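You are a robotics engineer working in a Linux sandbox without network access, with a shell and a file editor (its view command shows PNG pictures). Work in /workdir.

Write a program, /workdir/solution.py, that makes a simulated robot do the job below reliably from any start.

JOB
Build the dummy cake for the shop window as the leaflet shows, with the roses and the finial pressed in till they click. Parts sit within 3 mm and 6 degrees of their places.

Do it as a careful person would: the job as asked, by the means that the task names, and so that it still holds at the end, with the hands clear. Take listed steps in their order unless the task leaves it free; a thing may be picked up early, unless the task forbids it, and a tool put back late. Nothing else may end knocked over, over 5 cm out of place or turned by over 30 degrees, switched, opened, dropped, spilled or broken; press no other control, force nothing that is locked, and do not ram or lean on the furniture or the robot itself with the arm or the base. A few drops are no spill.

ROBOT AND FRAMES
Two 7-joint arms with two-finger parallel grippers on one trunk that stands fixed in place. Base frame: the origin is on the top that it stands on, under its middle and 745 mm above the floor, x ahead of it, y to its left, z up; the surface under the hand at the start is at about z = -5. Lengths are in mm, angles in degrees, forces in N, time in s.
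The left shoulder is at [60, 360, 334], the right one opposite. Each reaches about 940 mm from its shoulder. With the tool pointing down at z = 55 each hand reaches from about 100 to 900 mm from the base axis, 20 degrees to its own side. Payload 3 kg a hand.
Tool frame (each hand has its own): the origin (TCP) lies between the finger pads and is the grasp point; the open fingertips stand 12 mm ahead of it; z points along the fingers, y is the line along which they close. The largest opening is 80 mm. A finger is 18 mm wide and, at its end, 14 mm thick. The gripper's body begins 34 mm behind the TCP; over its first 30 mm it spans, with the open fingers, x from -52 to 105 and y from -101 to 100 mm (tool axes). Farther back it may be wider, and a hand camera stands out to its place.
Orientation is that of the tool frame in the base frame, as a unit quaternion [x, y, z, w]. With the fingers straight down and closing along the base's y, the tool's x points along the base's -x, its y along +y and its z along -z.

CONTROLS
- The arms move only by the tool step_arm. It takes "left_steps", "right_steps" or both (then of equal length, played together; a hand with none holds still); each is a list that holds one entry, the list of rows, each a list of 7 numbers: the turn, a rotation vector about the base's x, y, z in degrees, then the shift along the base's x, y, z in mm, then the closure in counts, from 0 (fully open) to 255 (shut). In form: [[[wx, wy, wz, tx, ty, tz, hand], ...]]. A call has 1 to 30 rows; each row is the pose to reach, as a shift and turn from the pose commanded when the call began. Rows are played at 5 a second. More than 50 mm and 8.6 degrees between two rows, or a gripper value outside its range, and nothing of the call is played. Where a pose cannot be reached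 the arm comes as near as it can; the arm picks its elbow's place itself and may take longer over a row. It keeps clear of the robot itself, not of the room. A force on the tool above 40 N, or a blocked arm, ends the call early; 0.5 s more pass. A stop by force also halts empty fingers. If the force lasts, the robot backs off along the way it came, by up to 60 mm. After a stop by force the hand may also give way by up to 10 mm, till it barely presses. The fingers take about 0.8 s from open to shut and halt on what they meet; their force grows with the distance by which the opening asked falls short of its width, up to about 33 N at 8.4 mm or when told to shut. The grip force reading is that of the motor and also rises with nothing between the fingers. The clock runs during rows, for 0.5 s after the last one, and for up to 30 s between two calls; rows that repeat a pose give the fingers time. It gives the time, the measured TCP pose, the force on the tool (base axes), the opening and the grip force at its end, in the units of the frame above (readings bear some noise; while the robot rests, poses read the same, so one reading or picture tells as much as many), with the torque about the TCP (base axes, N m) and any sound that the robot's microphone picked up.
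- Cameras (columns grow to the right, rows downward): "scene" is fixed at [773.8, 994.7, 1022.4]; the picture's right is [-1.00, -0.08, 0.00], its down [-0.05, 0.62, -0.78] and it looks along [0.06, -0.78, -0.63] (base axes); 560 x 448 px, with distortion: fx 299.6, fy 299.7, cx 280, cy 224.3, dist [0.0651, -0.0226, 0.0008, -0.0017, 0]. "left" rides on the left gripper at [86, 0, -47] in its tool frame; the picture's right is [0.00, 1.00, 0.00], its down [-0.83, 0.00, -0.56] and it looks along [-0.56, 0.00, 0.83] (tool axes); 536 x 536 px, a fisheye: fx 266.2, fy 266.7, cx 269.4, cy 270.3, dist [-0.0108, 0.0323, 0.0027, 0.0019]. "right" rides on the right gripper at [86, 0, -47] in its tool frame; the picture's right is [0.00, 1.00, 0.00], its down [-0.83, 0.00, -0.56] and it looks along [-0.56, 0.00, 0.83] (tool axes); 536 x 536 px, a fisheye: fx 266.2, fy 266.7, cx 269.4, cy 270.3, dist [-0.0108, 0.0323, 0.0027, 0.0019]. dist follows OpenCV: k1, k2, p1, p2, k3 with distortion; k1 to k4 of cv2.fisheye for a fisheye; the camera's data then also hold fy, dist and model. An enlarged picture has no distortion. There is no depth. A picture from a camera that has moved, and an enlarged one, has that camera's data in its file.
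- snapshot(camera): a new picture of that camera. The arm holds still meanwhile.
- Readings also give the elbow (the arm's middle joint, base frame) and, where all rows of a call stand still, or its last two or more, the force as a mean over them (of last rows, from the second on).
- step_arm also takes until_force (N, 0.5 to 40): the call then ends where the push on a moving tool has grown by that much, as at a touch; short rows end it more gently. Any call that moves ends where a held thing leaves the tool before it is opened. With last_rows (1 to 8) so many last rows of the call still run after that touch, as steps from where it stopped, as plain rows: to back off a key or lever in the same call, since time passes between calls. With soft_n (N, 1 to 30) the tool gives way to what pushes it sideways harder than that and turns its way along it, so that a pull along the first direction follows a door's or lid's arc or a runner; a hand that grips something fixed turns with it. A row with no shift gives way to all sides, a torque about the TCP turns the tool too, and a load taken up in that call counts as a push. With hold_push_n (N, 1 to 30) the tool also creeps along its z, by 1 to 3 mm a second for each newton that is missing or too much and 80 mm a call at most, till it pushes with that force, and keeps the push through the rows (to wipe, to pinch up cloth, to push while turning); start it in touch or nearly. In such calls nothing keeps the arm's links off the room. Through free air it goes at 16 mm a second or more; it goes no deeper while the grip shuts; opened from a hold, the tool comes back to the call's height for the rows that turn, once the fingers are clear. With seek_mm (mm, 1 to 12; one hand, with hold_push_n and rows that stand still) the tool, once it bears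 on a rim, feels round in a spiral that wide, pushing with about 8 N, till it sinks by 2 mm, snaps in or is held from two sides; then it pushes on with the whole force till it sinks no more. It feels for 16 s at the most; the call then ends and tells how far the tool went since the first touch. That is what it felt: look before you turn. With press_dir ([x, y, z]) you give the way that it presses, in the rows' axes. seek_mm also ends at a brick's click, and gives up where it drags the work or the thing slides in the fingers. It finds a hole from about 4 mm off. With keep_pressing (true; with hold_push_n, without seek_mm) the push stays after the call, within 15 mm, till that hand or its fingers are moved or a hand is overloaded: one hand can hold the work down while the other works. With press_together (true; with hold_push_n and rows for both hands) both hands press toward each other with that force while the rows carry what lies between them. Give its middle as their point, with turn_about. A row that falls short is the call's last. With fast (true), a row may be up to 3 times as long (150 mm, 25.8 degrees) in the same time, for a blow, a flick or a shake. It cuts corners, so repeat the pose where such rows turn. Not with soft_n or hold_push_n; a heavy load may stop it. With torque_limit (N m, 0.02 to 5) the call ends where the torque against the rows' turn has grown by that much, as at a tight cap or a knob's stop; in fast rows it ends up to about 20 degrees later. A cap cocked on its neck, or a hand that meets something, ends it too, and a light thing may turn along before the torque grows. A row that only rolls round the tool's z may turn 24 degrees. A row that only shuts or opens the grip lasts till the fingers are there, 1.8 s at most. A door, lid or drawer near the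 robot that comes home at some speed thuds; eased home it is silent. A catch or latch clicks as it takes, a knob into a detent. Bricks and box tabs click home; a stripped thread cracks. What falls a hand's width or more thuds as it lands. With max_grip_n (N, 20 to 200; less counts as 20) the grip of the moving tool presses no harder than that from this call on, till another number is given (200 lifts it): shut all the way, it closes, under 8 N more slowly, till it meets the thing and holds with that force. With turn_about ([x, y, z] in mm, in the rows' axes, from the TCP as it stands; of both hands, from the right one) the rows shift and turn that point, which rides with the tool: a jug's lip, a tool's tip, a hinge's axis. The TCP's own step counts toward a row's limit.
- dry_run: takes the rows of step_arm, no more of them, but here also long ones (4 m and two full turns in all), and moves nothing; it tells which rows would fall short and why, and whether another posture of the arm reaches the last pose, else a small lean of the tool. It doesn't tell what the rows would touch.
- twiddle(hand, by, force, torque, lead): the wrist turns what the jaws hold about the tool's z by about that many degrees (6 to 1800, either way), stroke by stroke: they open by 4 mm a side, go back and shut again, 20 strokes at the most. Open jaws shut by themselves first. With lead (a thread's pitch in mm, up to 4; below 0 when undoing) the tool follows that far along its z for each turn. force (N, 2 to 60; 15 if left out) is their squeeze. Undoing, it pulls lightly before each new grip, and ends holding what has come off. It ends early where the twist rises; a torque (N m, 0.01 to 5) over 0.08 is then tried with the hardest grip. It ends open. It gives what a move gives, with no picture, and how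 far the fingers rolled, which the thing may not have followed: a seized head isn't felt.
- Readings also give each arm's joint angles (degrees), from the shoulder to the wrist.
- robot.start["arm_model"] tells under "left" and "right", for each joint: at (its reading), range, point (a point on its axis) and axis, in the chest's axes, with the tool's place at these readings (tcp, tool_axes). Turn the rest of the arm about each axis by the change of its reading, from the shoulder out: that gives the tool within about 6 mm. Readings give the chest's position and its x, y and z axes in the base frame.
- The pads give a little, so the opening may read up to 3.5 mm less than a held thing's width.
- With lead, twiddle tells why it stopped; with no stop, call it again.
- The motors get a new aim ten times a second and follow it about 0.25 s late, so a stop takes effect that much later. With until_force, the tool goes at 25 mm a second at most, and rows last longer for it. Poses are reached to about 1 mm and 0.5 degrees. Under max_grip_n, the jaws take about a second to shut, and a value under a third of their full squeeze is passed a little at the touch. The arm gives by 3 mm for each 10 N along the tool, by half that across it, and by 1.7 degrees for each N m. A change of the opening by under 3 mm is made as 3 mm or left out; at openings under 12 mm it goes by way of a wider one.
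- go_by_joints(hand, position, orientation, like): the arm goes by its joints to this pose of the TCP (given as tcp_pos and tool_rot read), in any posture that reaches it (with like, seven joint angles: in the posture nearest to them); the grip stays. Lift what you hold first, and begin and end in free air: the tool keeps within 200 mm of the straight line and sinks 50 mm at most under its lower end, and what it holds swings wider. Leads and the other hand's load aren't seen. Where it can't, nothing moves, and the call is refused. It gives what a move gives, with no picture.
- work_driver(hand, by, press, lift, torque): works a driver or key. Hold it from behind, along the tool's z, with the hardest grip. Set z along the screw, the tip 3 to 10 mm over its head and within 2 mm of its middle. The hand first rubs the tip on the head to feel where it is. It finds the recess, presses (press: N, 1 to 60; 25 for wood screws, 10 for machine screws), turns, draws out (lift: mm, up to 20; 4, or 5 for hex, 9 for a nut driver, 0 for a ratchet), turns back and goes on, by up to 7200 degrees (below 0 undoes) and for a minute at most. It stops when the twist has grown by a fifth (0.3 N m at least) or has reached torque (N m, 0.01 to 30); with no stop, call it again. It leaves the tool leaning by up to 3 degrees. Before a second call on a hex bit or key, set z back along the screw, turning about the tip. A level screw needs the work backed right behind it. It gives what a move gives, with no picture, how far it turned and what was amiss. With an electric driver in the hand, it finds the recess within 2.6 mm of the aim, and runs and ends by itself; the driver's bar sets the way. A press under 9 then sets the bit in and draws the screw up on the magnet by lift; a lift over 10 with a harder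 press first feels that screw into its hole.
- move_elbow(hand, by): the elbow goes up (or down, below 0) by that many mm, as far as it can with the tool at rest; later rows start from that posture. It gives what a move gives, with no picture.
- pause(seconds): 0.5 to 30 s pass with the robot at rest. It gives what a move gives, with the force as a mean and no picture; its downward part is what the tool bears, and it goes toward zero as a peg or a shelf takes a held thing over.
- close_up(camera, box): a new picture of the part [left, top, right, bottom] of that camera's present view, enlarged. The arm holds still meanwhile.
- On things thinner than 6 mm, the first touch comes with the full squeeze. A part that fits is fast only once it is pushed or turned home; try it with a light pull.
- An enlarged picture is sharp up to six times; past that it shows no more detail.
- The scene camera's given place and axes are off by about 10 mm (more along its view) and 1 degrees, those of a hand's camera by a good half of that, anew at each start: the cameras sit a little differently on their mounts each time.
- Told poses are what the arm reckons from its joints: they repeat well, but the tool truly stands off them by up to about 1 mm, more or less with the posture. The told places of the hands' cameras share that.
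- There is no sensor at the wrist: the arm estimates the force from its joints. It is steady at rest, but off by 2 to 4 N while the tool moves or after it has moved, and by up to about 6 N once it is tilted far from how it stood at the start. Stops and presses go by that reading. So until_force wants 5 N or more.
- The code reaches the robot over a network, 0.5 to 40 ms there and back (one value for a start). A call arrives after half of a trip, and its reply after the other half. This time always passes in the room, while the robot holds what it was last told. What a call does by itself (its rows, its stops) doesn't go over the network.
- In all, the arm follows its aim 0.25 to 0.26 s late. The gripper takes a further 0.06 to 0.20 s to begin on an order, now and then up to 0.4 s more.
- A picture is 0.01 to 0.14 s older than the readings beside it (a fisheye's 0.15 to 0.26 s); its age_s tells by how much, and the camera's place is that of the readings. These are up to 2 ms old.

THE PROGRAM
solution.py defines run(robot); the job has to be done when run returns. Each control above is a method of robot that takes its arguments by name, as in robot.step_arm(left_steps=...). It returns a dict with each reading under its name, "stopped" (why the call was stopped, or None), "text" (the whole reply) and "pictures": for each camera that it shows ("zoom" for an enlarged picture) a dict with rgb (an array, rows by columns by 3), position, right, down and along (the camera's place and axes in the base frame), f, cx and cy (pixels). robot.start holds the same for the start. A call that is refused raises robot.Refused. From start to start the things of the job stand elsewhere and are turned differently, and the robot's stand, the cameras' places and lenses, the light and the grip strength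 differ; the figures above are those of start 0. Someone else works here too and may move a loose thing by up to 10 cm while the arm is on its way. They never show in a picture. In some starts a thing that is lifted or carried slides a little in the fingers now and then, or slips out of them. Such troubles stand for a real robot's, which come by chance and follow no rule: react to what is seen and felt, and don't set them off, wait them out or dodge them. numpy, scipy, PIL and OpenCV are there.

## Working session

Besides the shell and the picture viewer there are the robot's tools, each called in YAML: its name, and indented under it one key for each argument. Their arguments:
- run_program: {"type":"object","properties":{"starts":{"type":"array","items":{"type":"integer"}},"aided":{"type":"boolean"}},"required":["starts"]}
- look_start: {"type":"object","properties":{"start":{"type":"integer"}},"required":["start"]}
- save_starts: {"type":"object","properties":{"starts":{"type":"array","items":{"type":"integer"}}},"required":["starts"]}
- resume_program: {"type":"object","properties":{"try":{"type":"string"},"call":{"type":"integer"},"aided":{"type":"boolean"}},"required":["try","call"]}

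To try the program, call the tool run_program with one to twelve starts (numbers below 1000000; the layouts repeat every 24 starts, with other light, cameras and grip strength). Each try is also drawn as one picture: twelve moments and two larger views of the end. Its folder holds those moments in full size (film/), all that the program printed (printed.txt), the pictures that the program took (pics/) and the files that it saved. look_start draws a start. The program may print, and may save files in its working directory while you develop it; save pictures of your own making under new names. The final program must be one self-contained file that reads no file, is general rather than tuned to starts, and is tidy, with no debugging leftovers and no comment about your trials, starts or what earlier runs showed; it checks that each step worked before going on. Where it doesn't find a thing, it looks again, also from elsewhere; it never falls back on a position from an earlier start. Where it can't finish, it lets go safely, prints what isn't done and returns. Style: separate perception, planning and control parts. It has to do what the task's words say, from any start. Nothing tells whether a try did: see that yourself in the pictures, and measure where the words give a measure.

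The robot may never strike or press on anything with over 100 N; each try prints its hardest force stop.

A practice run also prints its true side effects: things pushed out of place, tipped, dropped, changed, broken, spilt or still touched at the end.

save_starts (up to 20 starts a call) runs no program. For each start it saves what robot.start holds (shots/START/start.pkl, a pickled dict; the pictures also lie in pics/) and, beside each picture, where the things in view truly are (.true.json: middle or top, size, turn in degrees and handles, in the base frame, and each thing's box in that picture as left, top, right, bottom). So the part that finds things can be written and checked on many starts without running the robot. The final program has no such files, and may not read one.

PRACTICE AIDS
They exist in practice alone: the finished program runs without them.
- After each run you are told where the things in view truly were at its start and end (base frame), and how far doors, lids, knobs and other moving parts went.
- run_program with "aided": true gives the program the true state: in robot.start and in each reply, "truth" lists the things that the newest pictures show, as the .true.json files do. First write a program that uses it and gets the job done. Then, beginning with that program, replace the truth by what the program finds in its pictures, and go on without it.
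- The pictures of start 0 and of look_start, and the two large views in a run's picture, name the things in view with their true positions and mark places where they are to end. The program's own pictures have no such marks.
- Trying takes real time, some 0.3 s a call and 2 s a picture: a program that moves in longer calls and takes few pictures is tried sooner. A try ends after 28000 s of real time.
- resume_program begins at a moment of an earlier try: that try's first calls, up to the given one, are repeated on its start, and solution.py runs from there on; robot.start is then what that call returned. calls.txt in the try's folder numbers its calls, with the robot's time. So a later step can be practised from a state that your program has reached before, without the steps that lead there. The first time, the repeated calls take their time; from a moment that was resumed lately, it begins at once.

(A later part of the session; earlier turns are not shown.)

View /workdir/runs/017_start23/film.png

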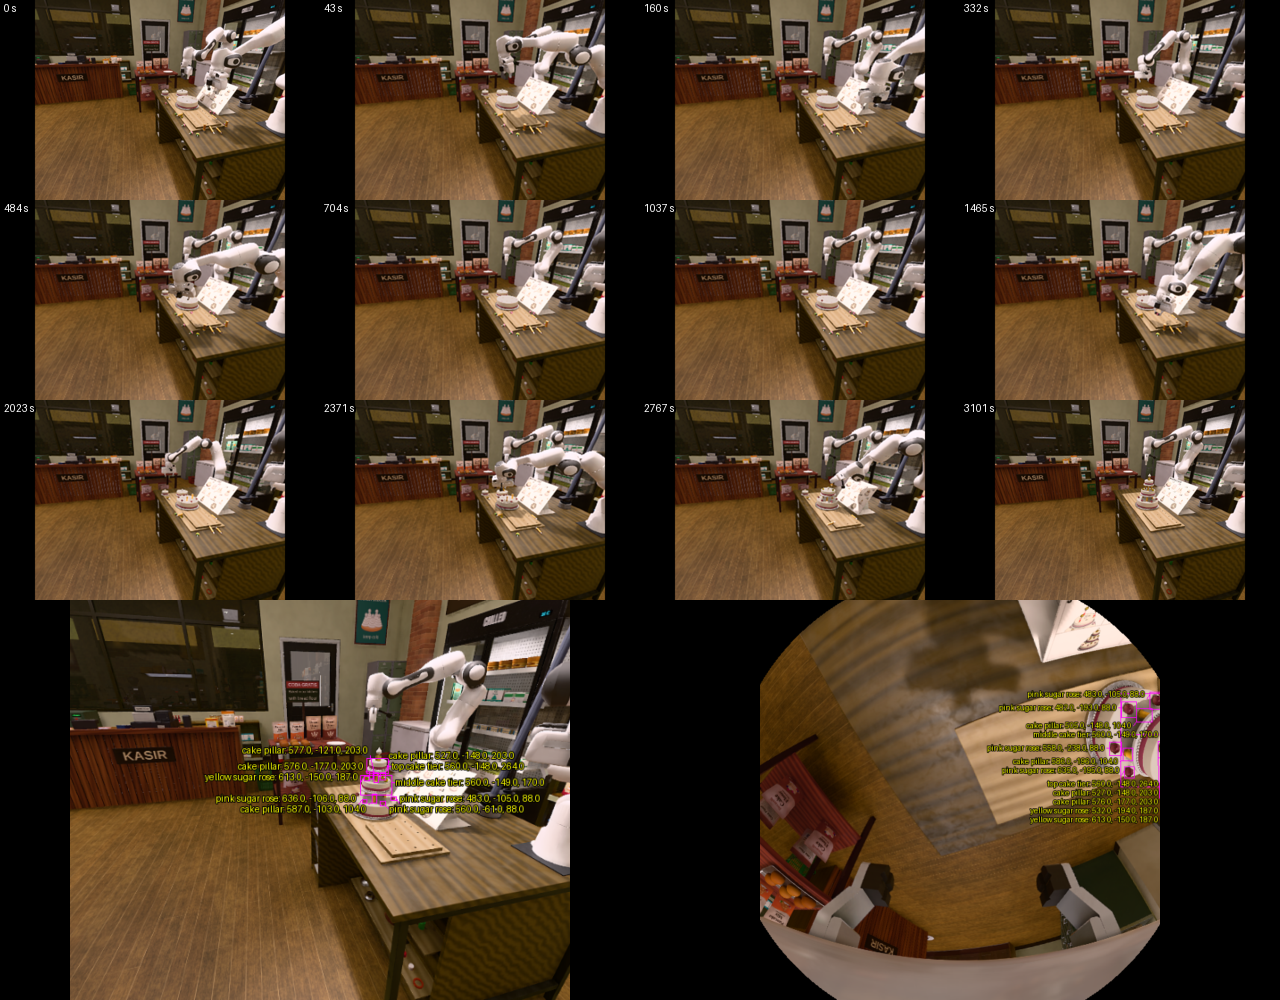

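```bash
cd /workdir && cat tr.sh; sh tr.sh 017_start23 'take|SETBACK|looked|laid' 200 | cut -c1-200 | head -150
```

```text
# tr.sh run pattern
grep -E "$2" runs/$1/trace.txt | sed 's/ q \[[^]]*\]//; s/np.float64//g; s/  */ /g; s/\[ /[/g; s/: the force on the tool changed.*//' | cut -c1-${3:-150}
 # looked [130. 480. -79.] 20 ['pillar']
 # looked [130. 288. -65.] 20 ['pillar']
 # looked [-130. 480. -79.] 20 ['pillar']
 # looked [-130. 288. -65.] 20 ['pillar']
 # looked [130. 96. -65.] 21 ['pillar']
 # looked [-130. 96. -65.] 20 ['pillar']
 # looked [0. 0. 10.] 20 ['pillar']
 # looked [130. -96. -65.] 20 ['pillar']
 # looked [-130. -96. -65.] 20 ['pillar']
 # looked [130. -288. -65.] 20 ['pillar']
 # looked [-130. -288. -65.] 20 ['pillar']
 # looked [130. -480. -79.] 20 ['pillar']
 # looked [-130. -480. -79.] 20 ['pillar']
 # take pink rose [190. -114. -79.] cost 10.0 (0, 0) [-6.57 -4.97 1.92] 16.0 1.36 25.0
 # take pink rose [190. -113. -79.] cost 8.9 (0, 0) [-0.14 0.94 0.39] 2.0 1.37 2.0
125 415.7 r line<take<fetch<complete<insist [752.0, -264.2, 86.3] F [-0.3, -0.5, 0.5] w 30.8 
126 417.0 r line<dive<take<fetch<complete<insist [751.8, -264.2, 46.2] F [-1.0, -1.7, 0.0] w 30.8 
127 420.4 r feel<take<fetch<complete<insist {'until_force': 8} [752.2, -264.1, 11.4] F [-2.4, 0.6, 0.2] w 30.8 
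128 421.5 r fingers<take<fetch<complete<insist [752.2, -264.1, 11.4] F [-2.2, 0.7, 0.2] w 20.7 
129 424.0 r line<back_out<take<fetch<complete<insist [752.5, -264.3, 86.6] F [-0.5, -0.2, 0.5] w 20.7 
130 r pic close_view<see_held<take<fetch<complete<insist
 # laid [61. 195. -48.] [-0.49 0.87 0. ] 0.7
 # looked [61. 195. -50.] 20 ['pillar']
 # looked [130. 288. -65.] 21 ['pillar']
 # looked [130. 96. -65.] 21 ['pillar']
 # looked [0. 0. 10.] 20 ['pillar']
 # looked [-130. 288. -65.] 20 ['pillar']
 # looked [-130. 96. -65.] 20 ['pillar']
 # looked [130. 480. -79.] 20 ['pillar']
 # looked [130. -96. -65.] 20 ['pillar']
 # looked [-130. 480. -79.] 20 ['pillar']
 # looked [-130. -96. -65.] 20 ['pillar']
 # looked [130. -288. -65.] 21 ['pillar']
 # looked [-130. -288. -65.] 21 ['pillar']
 # looked [130. -480. -79.] 21 ['pillar']
 # looked [-130. -480. -79.] 21 ['pillar']
 # take pink rose [51. 192. -49.] cost 4.9 (50, 0) [6.71 -7.12 -1.09] 14.0 1.37 15.0
218 784.9 l line<take<fetch<complete<insist [605.3, 50.6, 115.4] F [-0.7, -2.0, -1.3] w 31.1 
219 786.2 l line<dive<take<fetch<complete<insist [605.4, 50.1, 75.5] F [0.4, -1.8, -0.7] w 31.1 
220 789.6 l feel<take<fetch<complete<insist {'until_force': 8} [605.0, 50.5, 40.5] F [1.1, -2.1, 1.2] w 31.1 
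221 790.7 l fingers<take<fetch<complete<insist [605.0, 50.5, 40.5] F [1.1, -2.1, 1.2] w 20.7 
222 793.2 l line<back_out<take<fetch<complete<insist [604.9, 50.5, 115.6] F [1.8, -1.9, -3.3] w 20.7 
223 l pic close_view<see_held<take<fetch<complete<insist
 # take pink rose [182. 327. -79.] cost 9.6 (30, 0) [1.03 1.32 0.47] 5.0 1.4 6.0
247 840.3 l line<take<fetch<complete<insist [729.3, 168.5, 90.7] F [-0.9, 0.7, -1.1] w 26.0 
248 841.6 l line<dive<take<fetch<complete<insist [728.9, 168.0, 50.6] F [-0.5, -0.3, -2.0] w 26.0 
249 845.0 l feel<take<fetch<complete<insist {'until_force': 8} [729.9, 168.4, 16.6] F [0.4, 0.7, 2.5] w 26.0 
250 846.3 l fingers<take<fetch<complete<insist [729.4, 169.4, 15.8] F [1.7, 2.1, 0.6] w 0.0 
 # SETBACK the fingers missed a pink rose
 # looked [181. 326. -79.] 20 ['pillar']
 # looked [130. 288. -65.] 20 ['pillar']
 # looked [130. 480. -79.] 19 ['pillar']
 # looked [130. 96. -65.] 21 ['pillar']
 # looked [-130. 288. -65.] 22 []
 # SETBACK a pink rose is not where it was
 # looked [-68. -50. 10.] 21 []
 # take pink rose [199. 381. -79.] cost 5.7 (40, 0) [-0.22 -1.14 -0.1 ] 2.0 1.36 10.0
291 1049.7 l line<take<fetch<complete<insist [751.4, 210.3, 88.6] F [-0.1, 1.3, -0.8] w 30.8 
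292 1051.1 l line<dive<take<fetch<complete<insist [751.1, 209.9, 48.2] F [0.8, 1.2, -1.1] w 30.8 
293 1054.4 l feel<take<fetch<complete<insist {'until_force': 8} [751.2, 210.1, 13.6] F [0.4, 0.9, -0.2] w 30.8 
294 1055.7 l fingers<take<fetch<complete<insist [751.2, 210.1, 13.7] F [0.6, 1.0, -0.1] w 20.7 
295 1058.3 l line<back_out<take<fetch<complete<insist [751.1, 210.9, 88.6] F [-0.7, 1.3, -1.9] w 20.7 
296 l pic close_view<see_held<take<fetch<complete<insist
 # take pink rose [-167. 181. -79.] cost 6.6 (30, 0) [-1.01 0.22 -0.18] 1.0 1.34 2.0
318 1100.5 l line<take<fetch<complete<insist [409.7, 23.1, 86.9] F [-2.9, 0.6, 0.6] w 31.5 
319 1101.8 l line<dive<take<fetch<complete<insist [409.4, 23.4, 47.6] F [-2.3, -0.7, 0.1] w 31.5 
320 1105.2 l feel<take<fetch<complete<insist {'until_force': 8} [409.5, 23.0, 13.5] F [-3.1, 0.9, 3.8] w 31.5 
321 1106.3 l fingers<take<fetch<complete<insist [409.7, 23.3, 13.1] F [-1.6, 1.2, 1.5] w 20.5 
322 1108.8 l line<back_out<take<fetch<complete<insist [409.4, 23.5, 87.0] F [-1.6, 0.4, -1.5] w 20.5 
323 l pic close_view<see_held<take<fetch<complete<insist
 # take pink rose [-184. 202. -79.] cost 9.1 (30, 0) [-2.51 -4.76 2.67] 34.0 1.34 26.0
 # take pink rose [-184. 202. -79.] cost 7.9 (30, 0) [0.01 0.09 0.04] 0.0 1.38 0.0
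347 1156.6 r line<take<fetch<complete<insist [394.0, 55.0, 90.2] F [-0.7, 0.0, -0.5] w 30.8 
348 1157.9 r line<dive<take<fetch<complete<insist [394.3, 55.1, 50.9] F [-0.1, 2.1, 2.4] w 30.8 
349 1161.2 r feel<take<fetch<complete<insist {'until_force': 8} [394.2, 54.5, 15.4] F [-1.6, -0.2, 0.7] w 30.8 
350 1162.4 r fingers<take<fetch<complete<insist [394.2, 54.4, 15.3] F [-1.6, -0.4, 0.8] w 20.5 
351 1164.9 r line<back_out<take<fetch<complete<insist [393.7, 54.9, 90.7] F [-1.4, 1.2, -0.1] w 20.5 
352 r pic close_view<see_held<take<fetch<complete<insist
 # take pink rose [169. 430. -79.] cost 11.5 (-1, 14) [3.29 -5.12 2.39] 25.0 1.39 14.0
373 1208.2 l line<take<fetch<complete<insist [725.8, 269.9, 86.2] F [-1.4, -0.9, -0.9] w 30.6 
374 1209.5 l line<dive<take<fetch<complete<insist [726.1, 269.7, 46.3] F [-1.5, -1.5, 1.0] w 30.6 
375 1212.9 l feel<take<fetch<complete<insist {'until_force': 8} [725.9, 269.8, 10.9] F [-1.6, -1.5, 1.3] w 30.6 
376 1214.0 l fingers<take<fetch<complete<insist [726.0, 269.8, 11.2] F [-1.7, -1.6, 1.9] w 22.1 
377 1216.5 l line<back_out<take<fetch<complete<insist [726.1, 270.0, 86.8] F [0.6, -1.5, -2.7] w 21.9 
378 l pic close_view<see_held<take<fetch<complete<insist
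 # laid [80. 351. -48.] [0.87 0.49 0. ] 0.0
 # looked [80. 351. -50.] 17 ['pillar']
 # looked [130. 288. -65.] 17 ['pillar']
 # looked [130. 480. -79.] 17 ['pillar']
 # looked [-130. 288. -65.] 19 []
 # SETBACK a pink rose is not where it was
 # looked [83. 351. -50.] 18 []
 # take pink rose [80. 352. -49.] cost 3.8 (55, 0) [0.4 -0.66 -0.09] 3.0 1.34 3.0
414 1386.5 l line<take<fetch<complete<insist [656.2, 202.2, 115.0] F [-2.1, -2.7, -0.1] w 31.1 
415 1387.9 l line<dive<take<fetch<complete<insist [655.9, 202.1, 76.0] F [-0.7, -2.1, -0.3] w 31.1 
416 1391.4 l feel<take<fetch<complete<insist {'until_force': 8} [655.6, 202.2, 40.2] F [-2.0, -2.2, -1.5] w 31.1 
417 1392.5 l fingers<take<fetch<complete<insist [655.7, 202.1, 40.3] F [-1.8, -2.5, -0.9] w 20.5 
418 1395.1 l line<back_out<take<fetch<complete<insist [656.0, 202.4, 115.6] F [-2.9, -1.0, -1.9] w 20.5 
419 l pic close_view<see_held<take<fetch<complete<insist
 # take pink rose [-162. 381. -73.] cost 13.6 (-45, 0) [0.58 0.07 -0.56] 3.0 1.16 4.0
445 1446.2 l line<take<fetch<complete<insist [402.1, 226.9, 86.7] F [0.1, 1.0, -1.5] w 30.6 
446 1447.8 l line<dive<take<fetch<complete<insist [402.1, 226.7, 47.1] F [-0.6, -0.1, 1.0] w 30.6 
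447 1451.9 l feel<take<fetch<complete<insist {'until_force': 8} [402.6, 226.6, 11.9] F [-1.8, -0.9, 4.4] w 30.6 
448 1453.0 l fingers<take<fetch<complete<insist [402.3, 227.0, 11.9] F [-1.5, -2.2, 3.8] w 20.7 
449 1455.5 l line<back_out<take<fetch<complete<insist [402.5, 226.8, 85.9] F [-0.8, 1.4, -3.0] w 20.7 
450 l pic close_view<see_held<take<fetch<complete<insist
 # laid [80. 351. -43.] [0.74 0.42 -0.53] 2.0
 # looked [80. 351. -50.] 18 []
 # take pink rose [96. 361. -43.] cost 12.2 (-30, 0) [0.32 -0.07 0.13] 1.0 1.26 7.0
465 1503.6 l line<take<fetch<complete<insist [659.9, 205.1, 114.8] F [-2.9, -2.2, -0.8] w 31.1 
466 1505.0 l line<dive<take<fetch<complete<insist [660.6, 204.9, 75.2] F [-1.4, -2.0, -1.1] w 31.1 
467 1508.3 l feel<take<fetch<complete<insist {'until_force': 8} [660.4, 205.1, 39.7] F [-2.1, -2.2, -0.3] w 31.1 
468 1509.4 l fingers<take<fetch<complete<insist [660.5, 205.1, 39.8] F [-1.9, -2.3, 0.2] w 20.9 
469 1512.0 l line<back_out<take<fetch<complete<insist [660.1, 205.4, 115.0] F [-1.5, -1.6, -3.2] w 20.9 
470 l pic close_view<see_held<take<fetch<complete<insist
 # laid [80. 351. -45.] [0.84 0.47 -0.26] 1.3
 # looked [80. 351. -50.] 18 []
 # take pink rose [77. 354. -49.] cost 3.5 (60, 0) [0.46 -0.75 -0.67] 1.0 1.33 1.0
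485 1549.7 l line<take<fetch<complete<insist [653.1, 204.3, 115.4] F [-3.6, -1.8, -1.5] w 30.6 
486 1551.0 l line<dive<take<fetch<complete<insist [653.0, 204.7, 75.1] F [-1.6, -1.7, 0.4] w 30.6 
487 1554.6 l feel<take<fetch<complete<insist {'until_force': 8} [652.9, 204.6, 40.1] F [-2.7, -2.5, 1.7] w 30.6 
488 1555.7 l fingers<take<fetch<complete<insist [652.9, 204.6, 40.1] F [-2.3, -2.5, 1.6] w 20.7 
489 1558.2 l line<back_out<take<fetch<complete<insist [652.6, 204.1, 115.2] F [-3.2, -1.5, -0.6] w 20.7 
490 l pic close_view<see_held<take<fetch<complete<insist
 # take pillar [-132. 421. -54.] cost 1.7 (75, 0) [0.72 -1.5 0.61] 3.0 1.29 6.0
514 1604.3 l line<take<fetch<complete<insist [437.0, 265.2, 118.5] F [-0.6, -0.2, 0.1] w 24.6 
515 1605.7 l line<dive<take<fetch<complete<insist [436.9, 266.1, 78.4] F [-3.0, -0.8, -0.2] w 24.6 
516 1609.0 l feel<take<fetch<complete<insist {'until_force': 8} [437.6, 266.1, 43.7] F [-2.5, -1.7, -0.3] w 24.6 
517 1610.1 l fingers<take<fetch<complete<insist [436.5, 266.4, 43.6] F [-2.0, -1.7, -0.7] w 15.2 
518 1612.7 l line<back_out<take<fetch<complete<insist [436.9, 266.2, 118.6] F [-0.7, -1.5, -3.1] w 15.2 
519 l pic close_view<see_held<take<fetch<complete<insist
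 # take pillar [56. 421. -54.] cost 1.7 (75, 0) [-0.45 0.62 -0.65] 0.0 1.3 6.0
537 1652.1 l line<take<fetch<complete<insist [619.5, 264.1, 119.1] F [-0.5, -1.3, -3.0] w 24.4 
538 1653.5 l line<dive<take<fetch<complete<insist [619.9, 264.0, 78.8] F [-0.8, -1.3, -1.6] w 24.4 
539 1656.8 l feel<take<fetch<complete<insist {'until_force': 8} [620.0, 264.0, 44.0] F [0.1, -1.4, -0.6] w 24.4 
540 1657.9 l fingers<take<fetch<complete<insist [619.9, 264.0, 43.8] F [0.0, -1.3, -0.6] w 15.4 
541 1660.5 l line<back_out<take<fetch<complete<insist [619.7, 264.3, 119.3] F [-0.9, 0.5, -2.8] w 15.4 
542 l pic close_view<see_held<take<fetch<complete<insist
 # take pillar [-41. 435. -59.] cost 11.4 (-30, 0) [-6.14 11.54 0.55] 12.0 0.81 22.0
561 1701.0 l line<take<fetch<complete<insist [530.7, 283.0, 118.0] F [0.9, -0.6, -2.0] w 27.8 
562 1702.3 l line<dive<take<fetch<complete<insist [530.8, 282.8, 77.5] F [0.0, 1.1, 0.6] w 27.8 
563 1705.7 l feel<take<fetch<complete<insist {'until_force': 8} [530.8, 283.2, 42.9] F [-0.7, 0.5, -0.5] w 27.8 
564 1707.0 l fingers<take<fetch<complete<insist [530.8, 283.2, 42.9] F [-0.6, 0.4, -0.4] w 0.0 
 # SETBACK the fingers missed a pillar
 # looked [-35. 423. -79.] 15 []
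 # take pillar [-52. 432. -58.] cost 2.5 (75, 0) [-3.67 1.09 -0.58] 12.0 0.68 18.0
578 1755.6 l line<take<fetch<complete<insist [512.7, 279.9, 114.2] F [0.0, -1.7, -1.7] w 24.6 
579 1756.9 l line<dive<take<fetch<complete<insist [512.6, 280.5, 74.8] F [-0.6, -2.2, -0.7] w 24.6 
580 1760.3 l feel<take<fetch<complete<insist {'until_force': 8} [512.6, 280.4, 39.8] F [-1.0, -1.2, -0.9] w 24.6 
581 1761.4 l fingers<take<fetch<complete<insist [512.6, 280.4, 39.7] F [-0.9, -1.3, -0.9] w 0.0 
```

```bash
cd /workdir && cat src/d_parts.py
```

```text
# ======================================================================================
# Perception: fitting the parts' shapes to pictures
# ======================================================================================

# A picture's evidence has a layer for each colour, then six for edges of six directions.
EDGES = len(COLOURS)


def finger_hulls(tool, width):
    """The pads and shanks of a hand's fingers as convex solids."""
    pad = grid([-9, 9], [0, 14], [-6, 12.4])
    shank = np.vstack([grid([-9, 9], [4, 14], [-6]), grid([-10.5, 10.5], [0, 26.5], [-26, -40])])
    return [carry(tool, (solid + width / 2 * Y) * [1, side, 1])
            for solid in (pad, shank) for side in (1, -1)]


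def wood_colour(view, kit, clear, px_per_mm):
    """The colour of the wood round each pixel: a median over the same surface."""
    size = np.maximum(view.size * min(1.0, 0.4 / px_per_mm), 16).astype(int).tolist()
    small = cv2.resize(view.rgb, size, interpolation=cv2.INTER_AREA)
    table = grid(*np.linspace(*kit.table[:, :2], 30).T, kit.table[1:, 2])
    surfaces = (view.clear_of([kit.at(grid(*block.T)) for block in (BOARD, RACK)])
                + view.clear_of([kit.at(table)]))
    neutral = (np.indices(size[::-1]).sum(0) % 2 * 255).astype(np.uint8)[..., None]
    wood = np.zeros_like(view.rgb)
    for surface in np.unique(surfaces):
        pure = cv2.resize(255 * clear * (surfaces == surface), size, interpolation=cv2.INTER_AREA) > 220
        padded = np.pad(np.where(pure[..., None], small, neutral), [(14, 14), (14, 14), (0, 0)], "reflect")
        median = cv2.resize(cv2.medianBlur(padded, 29)[14:-14, 14:-14], view.size.tolist())
        wood = np.where(surfaces[..., None] == surface, median, wood)
    return wood.astype(np.float32)


def balanced(rgb, white):
    """The red, green and blue planes without the camera's colour cast."""
    red, green, blue = np.moveaxis(rgb / white.astype(np.float32), -1, 0) + 8
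    green = np.where(rgb[..., 1] > 248, np.maximum(green, blue), green)
    return np.where(rgb[..., 0] > 248, np.maximum(red, green), red), green, blue


def colour_evidence(view, kit, clear):
    """For each pixel and layer: a vote between -100 (no) and 100 (yes)."""
    px = view.px_per_mm(view.on_plane(view.size / 2, kit.at(BOARD[1])))
    softness = max(0.7, 0.25 * px)
    red, green, blue = balanced(blur(view.rgb.astype(np.float32), softness), view.camera.white)
    r, g, b = balanced(wood_colour(view, kit, clear, px), view.camera.white)

    def most(wood):
        return cv2.dilate(wood, disc(max(1, 1.5 * px)))

    def least(*votes):
        return np.min(votes, axis=0)

    warm, rich = np.log(red / green), np.log(green / blue)
    warmer, richer = warm - most(np.log(r / g)), rich - most(np.log(g / b))
    darker = np.log(g / green)
    odd = np.minimum((norm(np.dstack([0.5 * darker, 2 * warmer, richer])) - 0.3) / 0.15, 0)
    leafy = least((-warm - 0.12) / 0.12, (green - red - 5) / 5)
    white = least((0.2 - np.hypot(1.3 * warm, rich)) / 0.08, (blue - 1.1 * most(b) - 12) / 15)
    pink = least((0.5 * red + blue - 1.5 * green - most(np.maximum(0.5 * r + b - 1.5 * g, 0)) - 10) / 10,
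                 (warm - 0.1) / 0.08, (0.3 - rich) / 0.1)
    sunny = np.max([(green - blue - 1.15 * most(g - b) - 12) / 12, (richer - 0.65) / 0.3,
                    (warmer - 0.28 * np.maximum(richer, 0) - 0.02 - 3 / g) / 0.04], axis=0)
    sunny = least(sunny, (rich - 0.25) / 0.1)
    gold = least(np.maximum(sunny, odd), -leafy, -pink)
    icing = least((0.3 - np.hypot(2.2 * warm, rich)) / 0.1, (green - 70) / 20)
    votes = [white, leafy, least(np.maximum(pink, odd - 0.3), -leafy, -sunny, -white),
             least(gold, -white), np.maximum(gold, np.minimum(white, 0.4)), icing, 0 * icing]

    down, right = np.gradient(np.log(np.dstack([red, green, blue]) + 15), axis=(0, 1))
    doubled = ((right + 1j * down) ** 2).sum(2) * (softness / 0.07) ** 2
    doubled = doubled / np.maximum(np.sqrt(abs(doubled)), abs(doubled) / 1.8 + 1e-6)
    cosine, sine = blur(doubled.real, 0.35 * px), blur(doubled.imag, 0.35 * px)
    votes += [np.maximum(c * cosine + s * sine, -0.2) - 0.3 for c, s, _ in ring(1, np.arange(0, 360, 60)).tolist()]
    return np.dstack([np.clip(100 * vote, -100, 100).astype(np.int8) for vote in votes])


@cache
def samples(shape, count=384):
    """For every 5 degrees between a shape's axis and the line of sight: points spread evenly
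    over what shows of it and along its edges, their colours (EDGES on an edge), the edges'
    directions, and the area (mm2) that all of them stand for."""
    table, step = [], shape.radius / 40
    for angle in np.radians(np.arange(0, 181, 5) + 0.01):
        toward = np.array([np.sin(angle), 0, np.cos(angle)])
        up, half = np.cross(toward, Y), shape.length / 2 * toward[0] + shape.radius + 3 * step
        across, along = np.arange(-43, 44) * step, np.arange(-half, half, step)
        origins = shape.length / 2 * Z + 100 * toward + across[:, None, None] * Y + along[:, None] * up
        runs, bands = shape.cast(origins, -toward)
        seen = np.isfinite(runs)
        drawing = (seen * (shape.colours[bands] + 1)).astype(np.float32)
        rim = drawing > cv2.erode(drawing, disc(1))
        directions = heading(np.dstack(np.gradient(blur(drawing, 1.5))))[seen]
        colours = np.where(rim, EDGES, shape.colours[bands])[seen]
        weights = np.select([colours == EDGES, colours == COLOURS.index("white")], [7, 2], 1) * step ** 2
        order = np.argsort(colours, kind="stable")
        shares = (0.5 + np.arange(count) * (5 ** 0.5 - 1) / 2) % 1
        picks = order[np.searchsorted(np.cumsum(weights[order]), shares * weights.sum())]
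        points = origins[seen] - runs[seen, None] * toward - shape.length / 2 * Z
        table.append((points[picks], colours[picks], directions[picks], weights.sum()))
    return tuple(np.array(column) for column in zip(*table))


class Matcher:
    """Compares guesses at a shape's place with the evidence in some pictures. A guess is a
    row that holds the centre and then the axis, as long as half the shape."""

    def __init__(self, shape, views, masks, hides):
        self.shape, self.views, self.masks, self.hides = shape, views, masks, hides

    def poll(self, guesses, count=384):
        """For each guess: the votes for it, weighted by how large it looks; the plain votes;
        and the share of it that shows. All are means over the pictures."""
        points, colours, directions, areas = samples(self.shape)
        centres, axes = guesses[:, :3], unit(guesses[:, 3:])
        totals = np.zeros((3, len(guesses)))
        for view, mask in zip(self.views, self.masks):
            toward = view.position - centres
            k, frames = np.round(angle_between(toward, axes) / 5).astype(int), frame_along(axes, toward)
            spots = carry(pose(frames, centres), points[k, :count])
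            x, y = view.pixel_indices(spots)
            shows = mask[y, x] > self.hides(spots, view.position)
            roll = heading(view.project(centres + frames[..., 1]) - view.project(centres))
            layers = colours[k, :count]
            layers = layers + (layers == EDGES) * ((roll[:, None] - directions[k, :count] + 375).astype(int) // 30 % 6)
            votes = (view.evidence[y, x, layers] * shows).mean(1) / 100
            totals += [votes * areas[k] / areas.mean(), votes, shows.mean(1)]
        return totals / max(len(self.views), 1)

    def best(self, guesses, penalty, spread):
        """The best part near the guesses and the best one that lies the other way round,
        unless the votes are against them."""
        def score(rows, spread):
            rows[:, 3:] = unit(rows[:, 3:]) * self.shape.length / 2
            return self.poll(rows, 64 if spread > 1 else 192)[0] - penalty(rows)

        rows = climb(score, guesses, np.geomspace(spread, 1.1, 6), keep=24, brood=10)
        slides = np.linspace(-0.3, 0.3, 9)[:, None] * np.r_[rows[0, 3:], 0, 0, 0]
        ways = np.array([climb(score, start, np.geomspace(1, 0.15, 8), keep=5, brood=14)[0]
                         for start in (rows, rows[0] * [1, 1, 1, -1, -1, -1] + slides)])
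        votes = self.poll(ways)[0]
        return [Part(self.shape, way[:3] - way[3:], unit(way[3:]))
                for way in ways[votes > max(votes.max() - 0.25, -0.02)]]


def hover(shape, ground, guesses):
    """How far each guess floats over what it would lie on."""
    centres, axes = guesses[:, :3], unit(guesses[:, 3:])
    if shape.is_tier:
        under = ring(shape.radius, np.arange(0, 360, 15), -shape.length / 2)
    else:
        z = np.linspace(0.05, shape.length - 0.05, 20)
        under = np.column_stack([0.95 * shape.radius_at(z), 0 * z, z - shape.length / 2])
    points = carry(pose(frame_along(axes, [1e-4, 0, -1]), centres), under)
    return (points[..., 2] - ground(points)).min(1)


def guesses_on_ray(shape, ground, point, ray, count=1500):
    """Ways in which a shape can rest near a point so that a line of sight passes through it."""
    random = np.random.default_rng(0)
    axes = random.normal(size=(count, 3))
    axes[::2, 2] *= 0.2
    axes[::5] = 0.03 * axes[::5] + Z
    axes = unit(0.06 * axes + Z if shape.is_tier else axes)
    offsets = (axes * (shape.length / 2 - random.uniform(0.15, 0.95, (count, 1)) * shape.length)
               + random.normal(size=(count, 3)) * shape.radius / 4)
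    guesses = np.hstack([point + offsets, axes])
    for _ in range(3):
        guesses[:, :3] -= hover(shape, ground, guesses)[:, None] * ray / ray[2]
    return guesses


def outline_points(part, eye):
    """Points on the outlines and colour borders that show from a viewpoint, the directions
    across them, and how far each can be trusted (petals and trimmings are irregular)."""
    shape, spacing = part.shape, part.shape.radius / 14
    frame = pose(frame_along(part.axis, eye - part.foot), part.foot)
    eye, points, tangents = carry(inverse(frame), eye), [], []
    for z, r, rise, flare in zip(shape.z, shape.r, np.diff(shape.z), np.diff(shape.r)):
        angles = np.linspace(0, 360, int(2 * np.pi * r / spacing), endpoint=False)
        points += list(ring(r, angles, z))
        tangents += list(ring(1, angles + 90))
        cosine = (r + flare / rise * (eye[2] - z)) / eye[0]
        if abs(cosine) < 1:
            for side, share in product((1, -1), np.arange(spacing / 2, rise, spacing) / rise):
                angle = side * np.degrees(np.arccos(cosine))
                points.append(ring(r + share * flare, angle, z + share * rise))
                tangents.append(ring(flare, angle, rise))
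    points = np.array(points)
    across = unit(np.cross(tangents, points - eye))
    runs, bands = shape.cast(eye, unit(points + np.c_[[0.02, -0.02]][..., None] * across - eye))
    runs, colours = np.minimum(runs - norm(points - eye), 100), shape.colours[bands]
    shows = (runs.max(0) > -0.2) & ((colours[0] != colours[1]) | (runs.max(0) > 1.5))
    rough = np.isin(colours, [COLOURS.index(name) for name in ("pink", "yellow")]) | (runs > 1.5)
    trust = np.where(rough.all(0), 0.15, 1.0)
    return carry(frame, points[shows]), across[shows] @ frame[:3, :3].T, trust[shows]


def edge_offsets(view, points, across, reach):
    """How far along the given directions (mm) the picture's edges lie from the points."""
    step = min(0.7 / view.px_per_mm(points[0]), reach / 4)
    offsets = np.arange(-reach - 2 * step, reach + 2.5 * step, step)
    along = np.cross(across, unit(points - view.position))[:, None]
    line = points[:, None] + offsets[:, None] * across[:, None]
    strips = sum(sample(view.rgb, view.project(line + k * step * along)).astype(np.float32)
                 for k in (-4, -2, 0, 2, 4))
    strips = cv2.GaussianBlur(np.sqrt(strips + 150), (5, 1), 1.0)
    return ridge(norm(np.gradient(strips, axis=1)), offsets, np.exp(-(offsets / reach) ** 2))


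def refine(part, views, masks, reach, belief, hides=lambda points, eye: False):
    """Moves a part till its outline lies on the pictures' edges. belief turns the moved part
    into further errors. Also gives the share of the outline that found an edge."""
    half = part.shape.length / 2

    def moved(x):
        rotation = turn_matrix(np.degrees(part.frame[:3, :2] @ x[3:] / half))
        return pose(rotation, part.centre + x[:3] - rotation @ part.centre)

    for span in np.geomspace(reach, 0.6, 6):
        lines = []
        for view, mask in zip(views, masks):
            points, across, trust = outline_points(part, view.position)
            x, y = view.pixel_indices(points)
            shows = mask[y, x] > hides(points, view.position)
            points, across, trust = points[shows], across[shows], trust[shows]
            if len(points):
                grain = 0.08 + 0.7 / view.px_per_mm(part.centre)
                offsets, strength = edge_offsets(view, points, across, max(span, 3 * grain))
                lines.append((points, across, offsets, trust, np.minimum(strength / 0.3, 1),
                              np.full(len(points), max(grain, span / 4))))
        if not lines:
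            return part, 0.0
        points, across, offsets, trust, strength, grain = map(np.concatenate, zip(*lines))

        def misses(x):
            return (((carry(moved(x), points) - points) * across).sum(1) - offsets) / grain

        def errors(x):
            miss, new = misses(x), part.carried(moved(x))
            return np.r_[trust * strength * np.sign(miss) * np.sqrt(np.log1p(miss ** 2)),
                         0.2 * x / span, belief(new)]

        x = least_squares(errors, np.zeros(5), max_nfev=12).x
        share = np.average((abs(misses(x)) < 1.5) * strength, weights=trust)
        part = part.carried(moved(x))
    return part, share


class Leaflet:
    """The leaflet leans back on its stand between the robot and the cake."""

    LEAN, HEIGHT = 30, 1.85     # its height is counted in half widths

    def __init__(self, views, kit):
        level = kit.at(TABLE[1])[2] + 4.5
        across = np.r_[np.linspace(-0.95, 0.95, 16), [1] * 8, [-1] * 8]
        up = np.r_[[0] * 16, np.tile(np.linspace(10, 160, 8), 2)]
        shades = [np.log(blur(view.rgb[..., 2].astype(np.float32), 0.7) + 10) for view in views]

        def frames(rows):
            return pose(turn(Z, rows[:, 2] / 3) @ turn(Y, -self.LEAN), np.insert(rows[:, :2], 2, level, 1))

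        def contrast(rows, spread):
            total = 0
            inner, outer = (carry(frames(rows), (across * rows[:, 3:] + np.trunc(across) * out)[..., None] * Y
                                  + (up - (up == 0) * out)[:, None] * Z) for out in (-3 * spread, 3 * spread))
            for view, shade in zip(views, shades):
                step = sample(shade, view.project(inner)) - sample(shade, view.project(outer))
                total += (np.clip(step, -0.3, 1.2) * (norm(view.project(outer) - view.middle) < 265)).sum(1)
            return total

        rows = grid(np.arange(-330, -120, 12), np.arange(-195, 200, 15), np.arange(-75, 76, 12), [205])
        rows += [*kit.centre[:2], 3 * kit.yaw, 0]
        best = climb(contrast, rows, np.geomspace(7, 0.7, 14))[:1]
        self.contrast = contrast(best, 1)[0] / len(across) / len(views)
        self.frame, self.half_width = frames(best)[0], best[0, 3]
        self.stand = pose(turn(Z, best[0, 2] / 3), self.frame[:3, 3])
        sides = np.linspace(-self.half_width - 3, self.half_width + 3, 12)
        heights = np.linspace(-3, self.HEIGHT * self.half_width, 12)
        self.corners = np.vstack([carry(self.frame, grid([0], sides, heights)),
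                                  carry(self.stand, grid([-220], sides, [0]))])


class Scene:
    """What is known of the table: the fixed things, the loose parts and the built ones."""

    STILL_THERE, FOUND, PLAIN = 0.65, 0.8, 1.2       # the least merits of a part
    NEAREST = 200       # the robot's own foot reaches nearly this far ahead

    def __init__(self, kit, leaflet):
        self.kit, self.leaflet, self.loose, self.built = kit, leaflet, [], []

    def missing(self):
        names = [part.shape.name for part in self.loose + self.built]
        return [name for name, count in COUNTS.items() if names.count(name) < count]

    def on_table(self, point):
        return point[0] > self.NEAREST and over(self.kit.table + [[0, 20, 0], [10, -20, 0]], self.kit.local(point))

    def faces(self):
        """The middle and the radius of the top face of each tier of the cake so far."""
        return [(tier.at(tier.shape.seat), tier.shape.radius_at(tier.shape.seat - 2))
                for tier in [self.kit.bottom_tier] + self.built if tier.shape.is_tier]

    def ground(self, points):
        """The height of what a part at each point would lie on."""
        heights = self.kit.ground(points)
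        for middle, radius in self.faces():
            on_it = (norm((points - middle)[..., :2]) < radius) & (points[..., 2] > middle[2] - 15)
            heights = np.where(on_it, middle[2], heights)
        return heights

    def mask(self, view, level, leave_out=None):
        """The pixels of a picture in which nothing known stands, but for tiers under this level."""
        known = [self.kit.bottom_tier] + [p for p in self.loose + self.built
                                          if view.shows(p.centre, -p.shape.length * view.px_per_mm(p.centre) - 200)]
        fixed = [*view.blinds, self.leaflet.corners]
        if view.evidence is None:
            view.evidence = colour_evidence(view, self.kit, view.clear_of(fixed + [h for p in known for h in p.hulls()]))
        return view.clear_of(fixed + [hull for p in known if p is not leave_out for hull in p.hulls(0.5)
                                      if not (p.shape.is_tier and max(hull[0, 2], hull[-1, 2], self.kit.centre[2]) < level)])

    def matcher(self, shape, views, point, leave_out=None):
        """A matcher that uses, from each viewpoint, the picture that shows a point best."""
        chosen = []
        for view in sorted(views, key=lambda v: -v.px_per_mm(point)
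                           * (1 + 2 * v.shows(point, 35 * v.px_per_mm(point)))):
            if view.shows(point) and all(norm(view.position - v.position) > 20 for v in chosen):
                chosen.append(view)
        return Matcher(shape, chosen[:3], [self.mask(view, point[2], leave_out) for view in chosen[:3]], self.kit.hides)

    def sharpened(self, matcher, rough):
        """A resting part fitted to the pictures' edges, with its merit."""
        in_rack = rough.shape.is_rose and rough.axis[2] > 0.9

        def belief(new):
            gap = hover(new.shape, self.ground, new.guess)
            return np.r_[4 * gap / np.sqrt(1 + abs(gap) / 2), 0.3 * (new.centre - rough.centre),
                         60 * in_rack * new.axis[:2]]

        part, share = refine(rough, matcher.views, matcher.masks, 4 if rough.shape.is_tier else 2.5,
                             belief, self.kit.hides)
        _, votes, shown = matcher.poll(part.guess)[:, 0]
        part.merit = (share * shown + votes / 2) / max(shown, 0.4) - self.unrest(part.shape, part.guess)[0]
        return part

    def unrest(self, shape, guesses):
        """A penalty for guesses that float, sink in or could not stay as they are."""
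        gap = hover(shape, self.ground, guesses)
        on_its_tip = (shape.name == "pillar") & (guesses[:, 5] < -0.9 * shape.length / 2)
        return 0.01 * np.where(gap < 0, -gap, np.minimum(gap, 3 + 0.3 * gap)) + 0.3 * on_its_tip

    def resting(self, matcher, guesses, spread=3.0):
        """The resting parts that fit best near the guesses."""
        roughs = matcher.best(guesses, lambda rows: self.unrest(matcher.shape, rows), spread)
        return [self.sharpened(matcher, rough) for rough in roughs]

    def on_ray(self, matcher, eye, point):
        return self.resting(matcher, guesses_on_ray(matcher.shape, self.ground, point, unit(point - eye)))

    def surest(self, fits, least, leave_out=None):
        """The fit of most merit among those that lie on the table and in no other part."""
        others = [part for part in self.loose + self.built if part is not leave_out]
        fits = [fit for fit in fits if fit.merit > least and self.on_table(fit.centre)
                and not any(map(fit.overlaps, others))]
        return max(fits, key=lambda fit: fit.merit, default=None)

    def refit(self, part, views):
        """Brings a loose part into line with new pictures. Gives it as they show it: itself if
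        they do not show its place, None if it is gone."""
        matcher = self.matcher(part.shape, views, part.centre, leave_out=part)
        if matcher.poll(part.guess)[2, 0] * len(matcher.views) < 0.5:
            return part
        fits = [self.sharpened(matcher, part)]
        if not self.surest(fits, self.PLAIN, part):
            fits += self.resting(matcher, part.guess, spread=1.5)
        if not self.surest(fits, self.PLAIN, part):
            fits += [fit for fit in self.on_ray(matcher, matcher.views[0].position, part.centre) if fit.merit > 1]
        new = self.surest(fits, self.STILL_THERE, part)
        self.loose.remove(part)
        self.loose += [new] if new else []
        return new

    def update(self, views):
        """Brings the loose parts into line with new pictures."""
        for part in list(self.loose):
            self.refit(part, views)
        self.discover(views, self.kit.at(RACK[1]) - 5 * Z)
        for middle, radius in self.faces():
            if self.missing():
                self.discover(views, middle + 10 * Z, radius)

    def seeds(self, view, colour, size, middle, radius):
        """Unexplained patches of a colour within a level disc: strength, picture and place."""
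        px = view.px_per_mm(view.on_plane(view.size / 2, middle))
        votes = np.where(self.mask(view, middle[2]), view.evidence[..., COLOURS.index(colour)], -100)
        patches = blur(votes.astype(np.float32), size * px)
        for pixel in peaks(patches, min(2 * size * px, 12), 0.0)[:30]:
            point = view.on_plane(pixel, middle)
            if self.on_table(point) and norm(point - middle) < radius:
                yield patches[int(pixel[1]), int(pixel[0])] * px, view, point

    def discover(self, views, middle, radius=np.inf):
        """Adds the unknown parts that the pictures show at the level of a point: on the table,
        or within a radius on the cake."""
        roses, golden = ["pink rose", "yellow rose"], ["yellow rose", "pillar", "finial"]
        cues = [("pink", 3, roses[:1]), ("green", 2, roses), ("yellow", 3, golden)]
        if np.isinf(radius):
            cues = [("icing", 16, ["middle tier", "top tier"]), *cues[:2], ("gold", 3, golden), ("white", 1.5, golden)]
        for colour, size, names in cues:
            tried, shapes = [], [self.kit.shapes[name] for name in names]
            seeds = [seed for view in views for seed in self.seeds(view, colour, size, middle, radius)]
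            for _, view, point in sorted(seeds, key=lambda seed: -seed[0]):
                if (len(tried) > 10 or any(norm(point - p) < 6 + 2 * size for p in tried)
                        or not self.mask(view, point[2]).T[tuple(view.pixel_indices(point))]):
                    continue
                matchers = [self.matcher(shape, views, point) for shape in shapes]
                part = self.surest([fit for m in matchers for fit in self.on_ray(m, view.position, point)], self.FOUND)
                if part is None:
                    tried.append(point)
                    continue
                self.loose.append(part)
                for view in views:
                    if part.shape.is_tier and view.shows(part.centre, -100):
                        view.evidence = None
```

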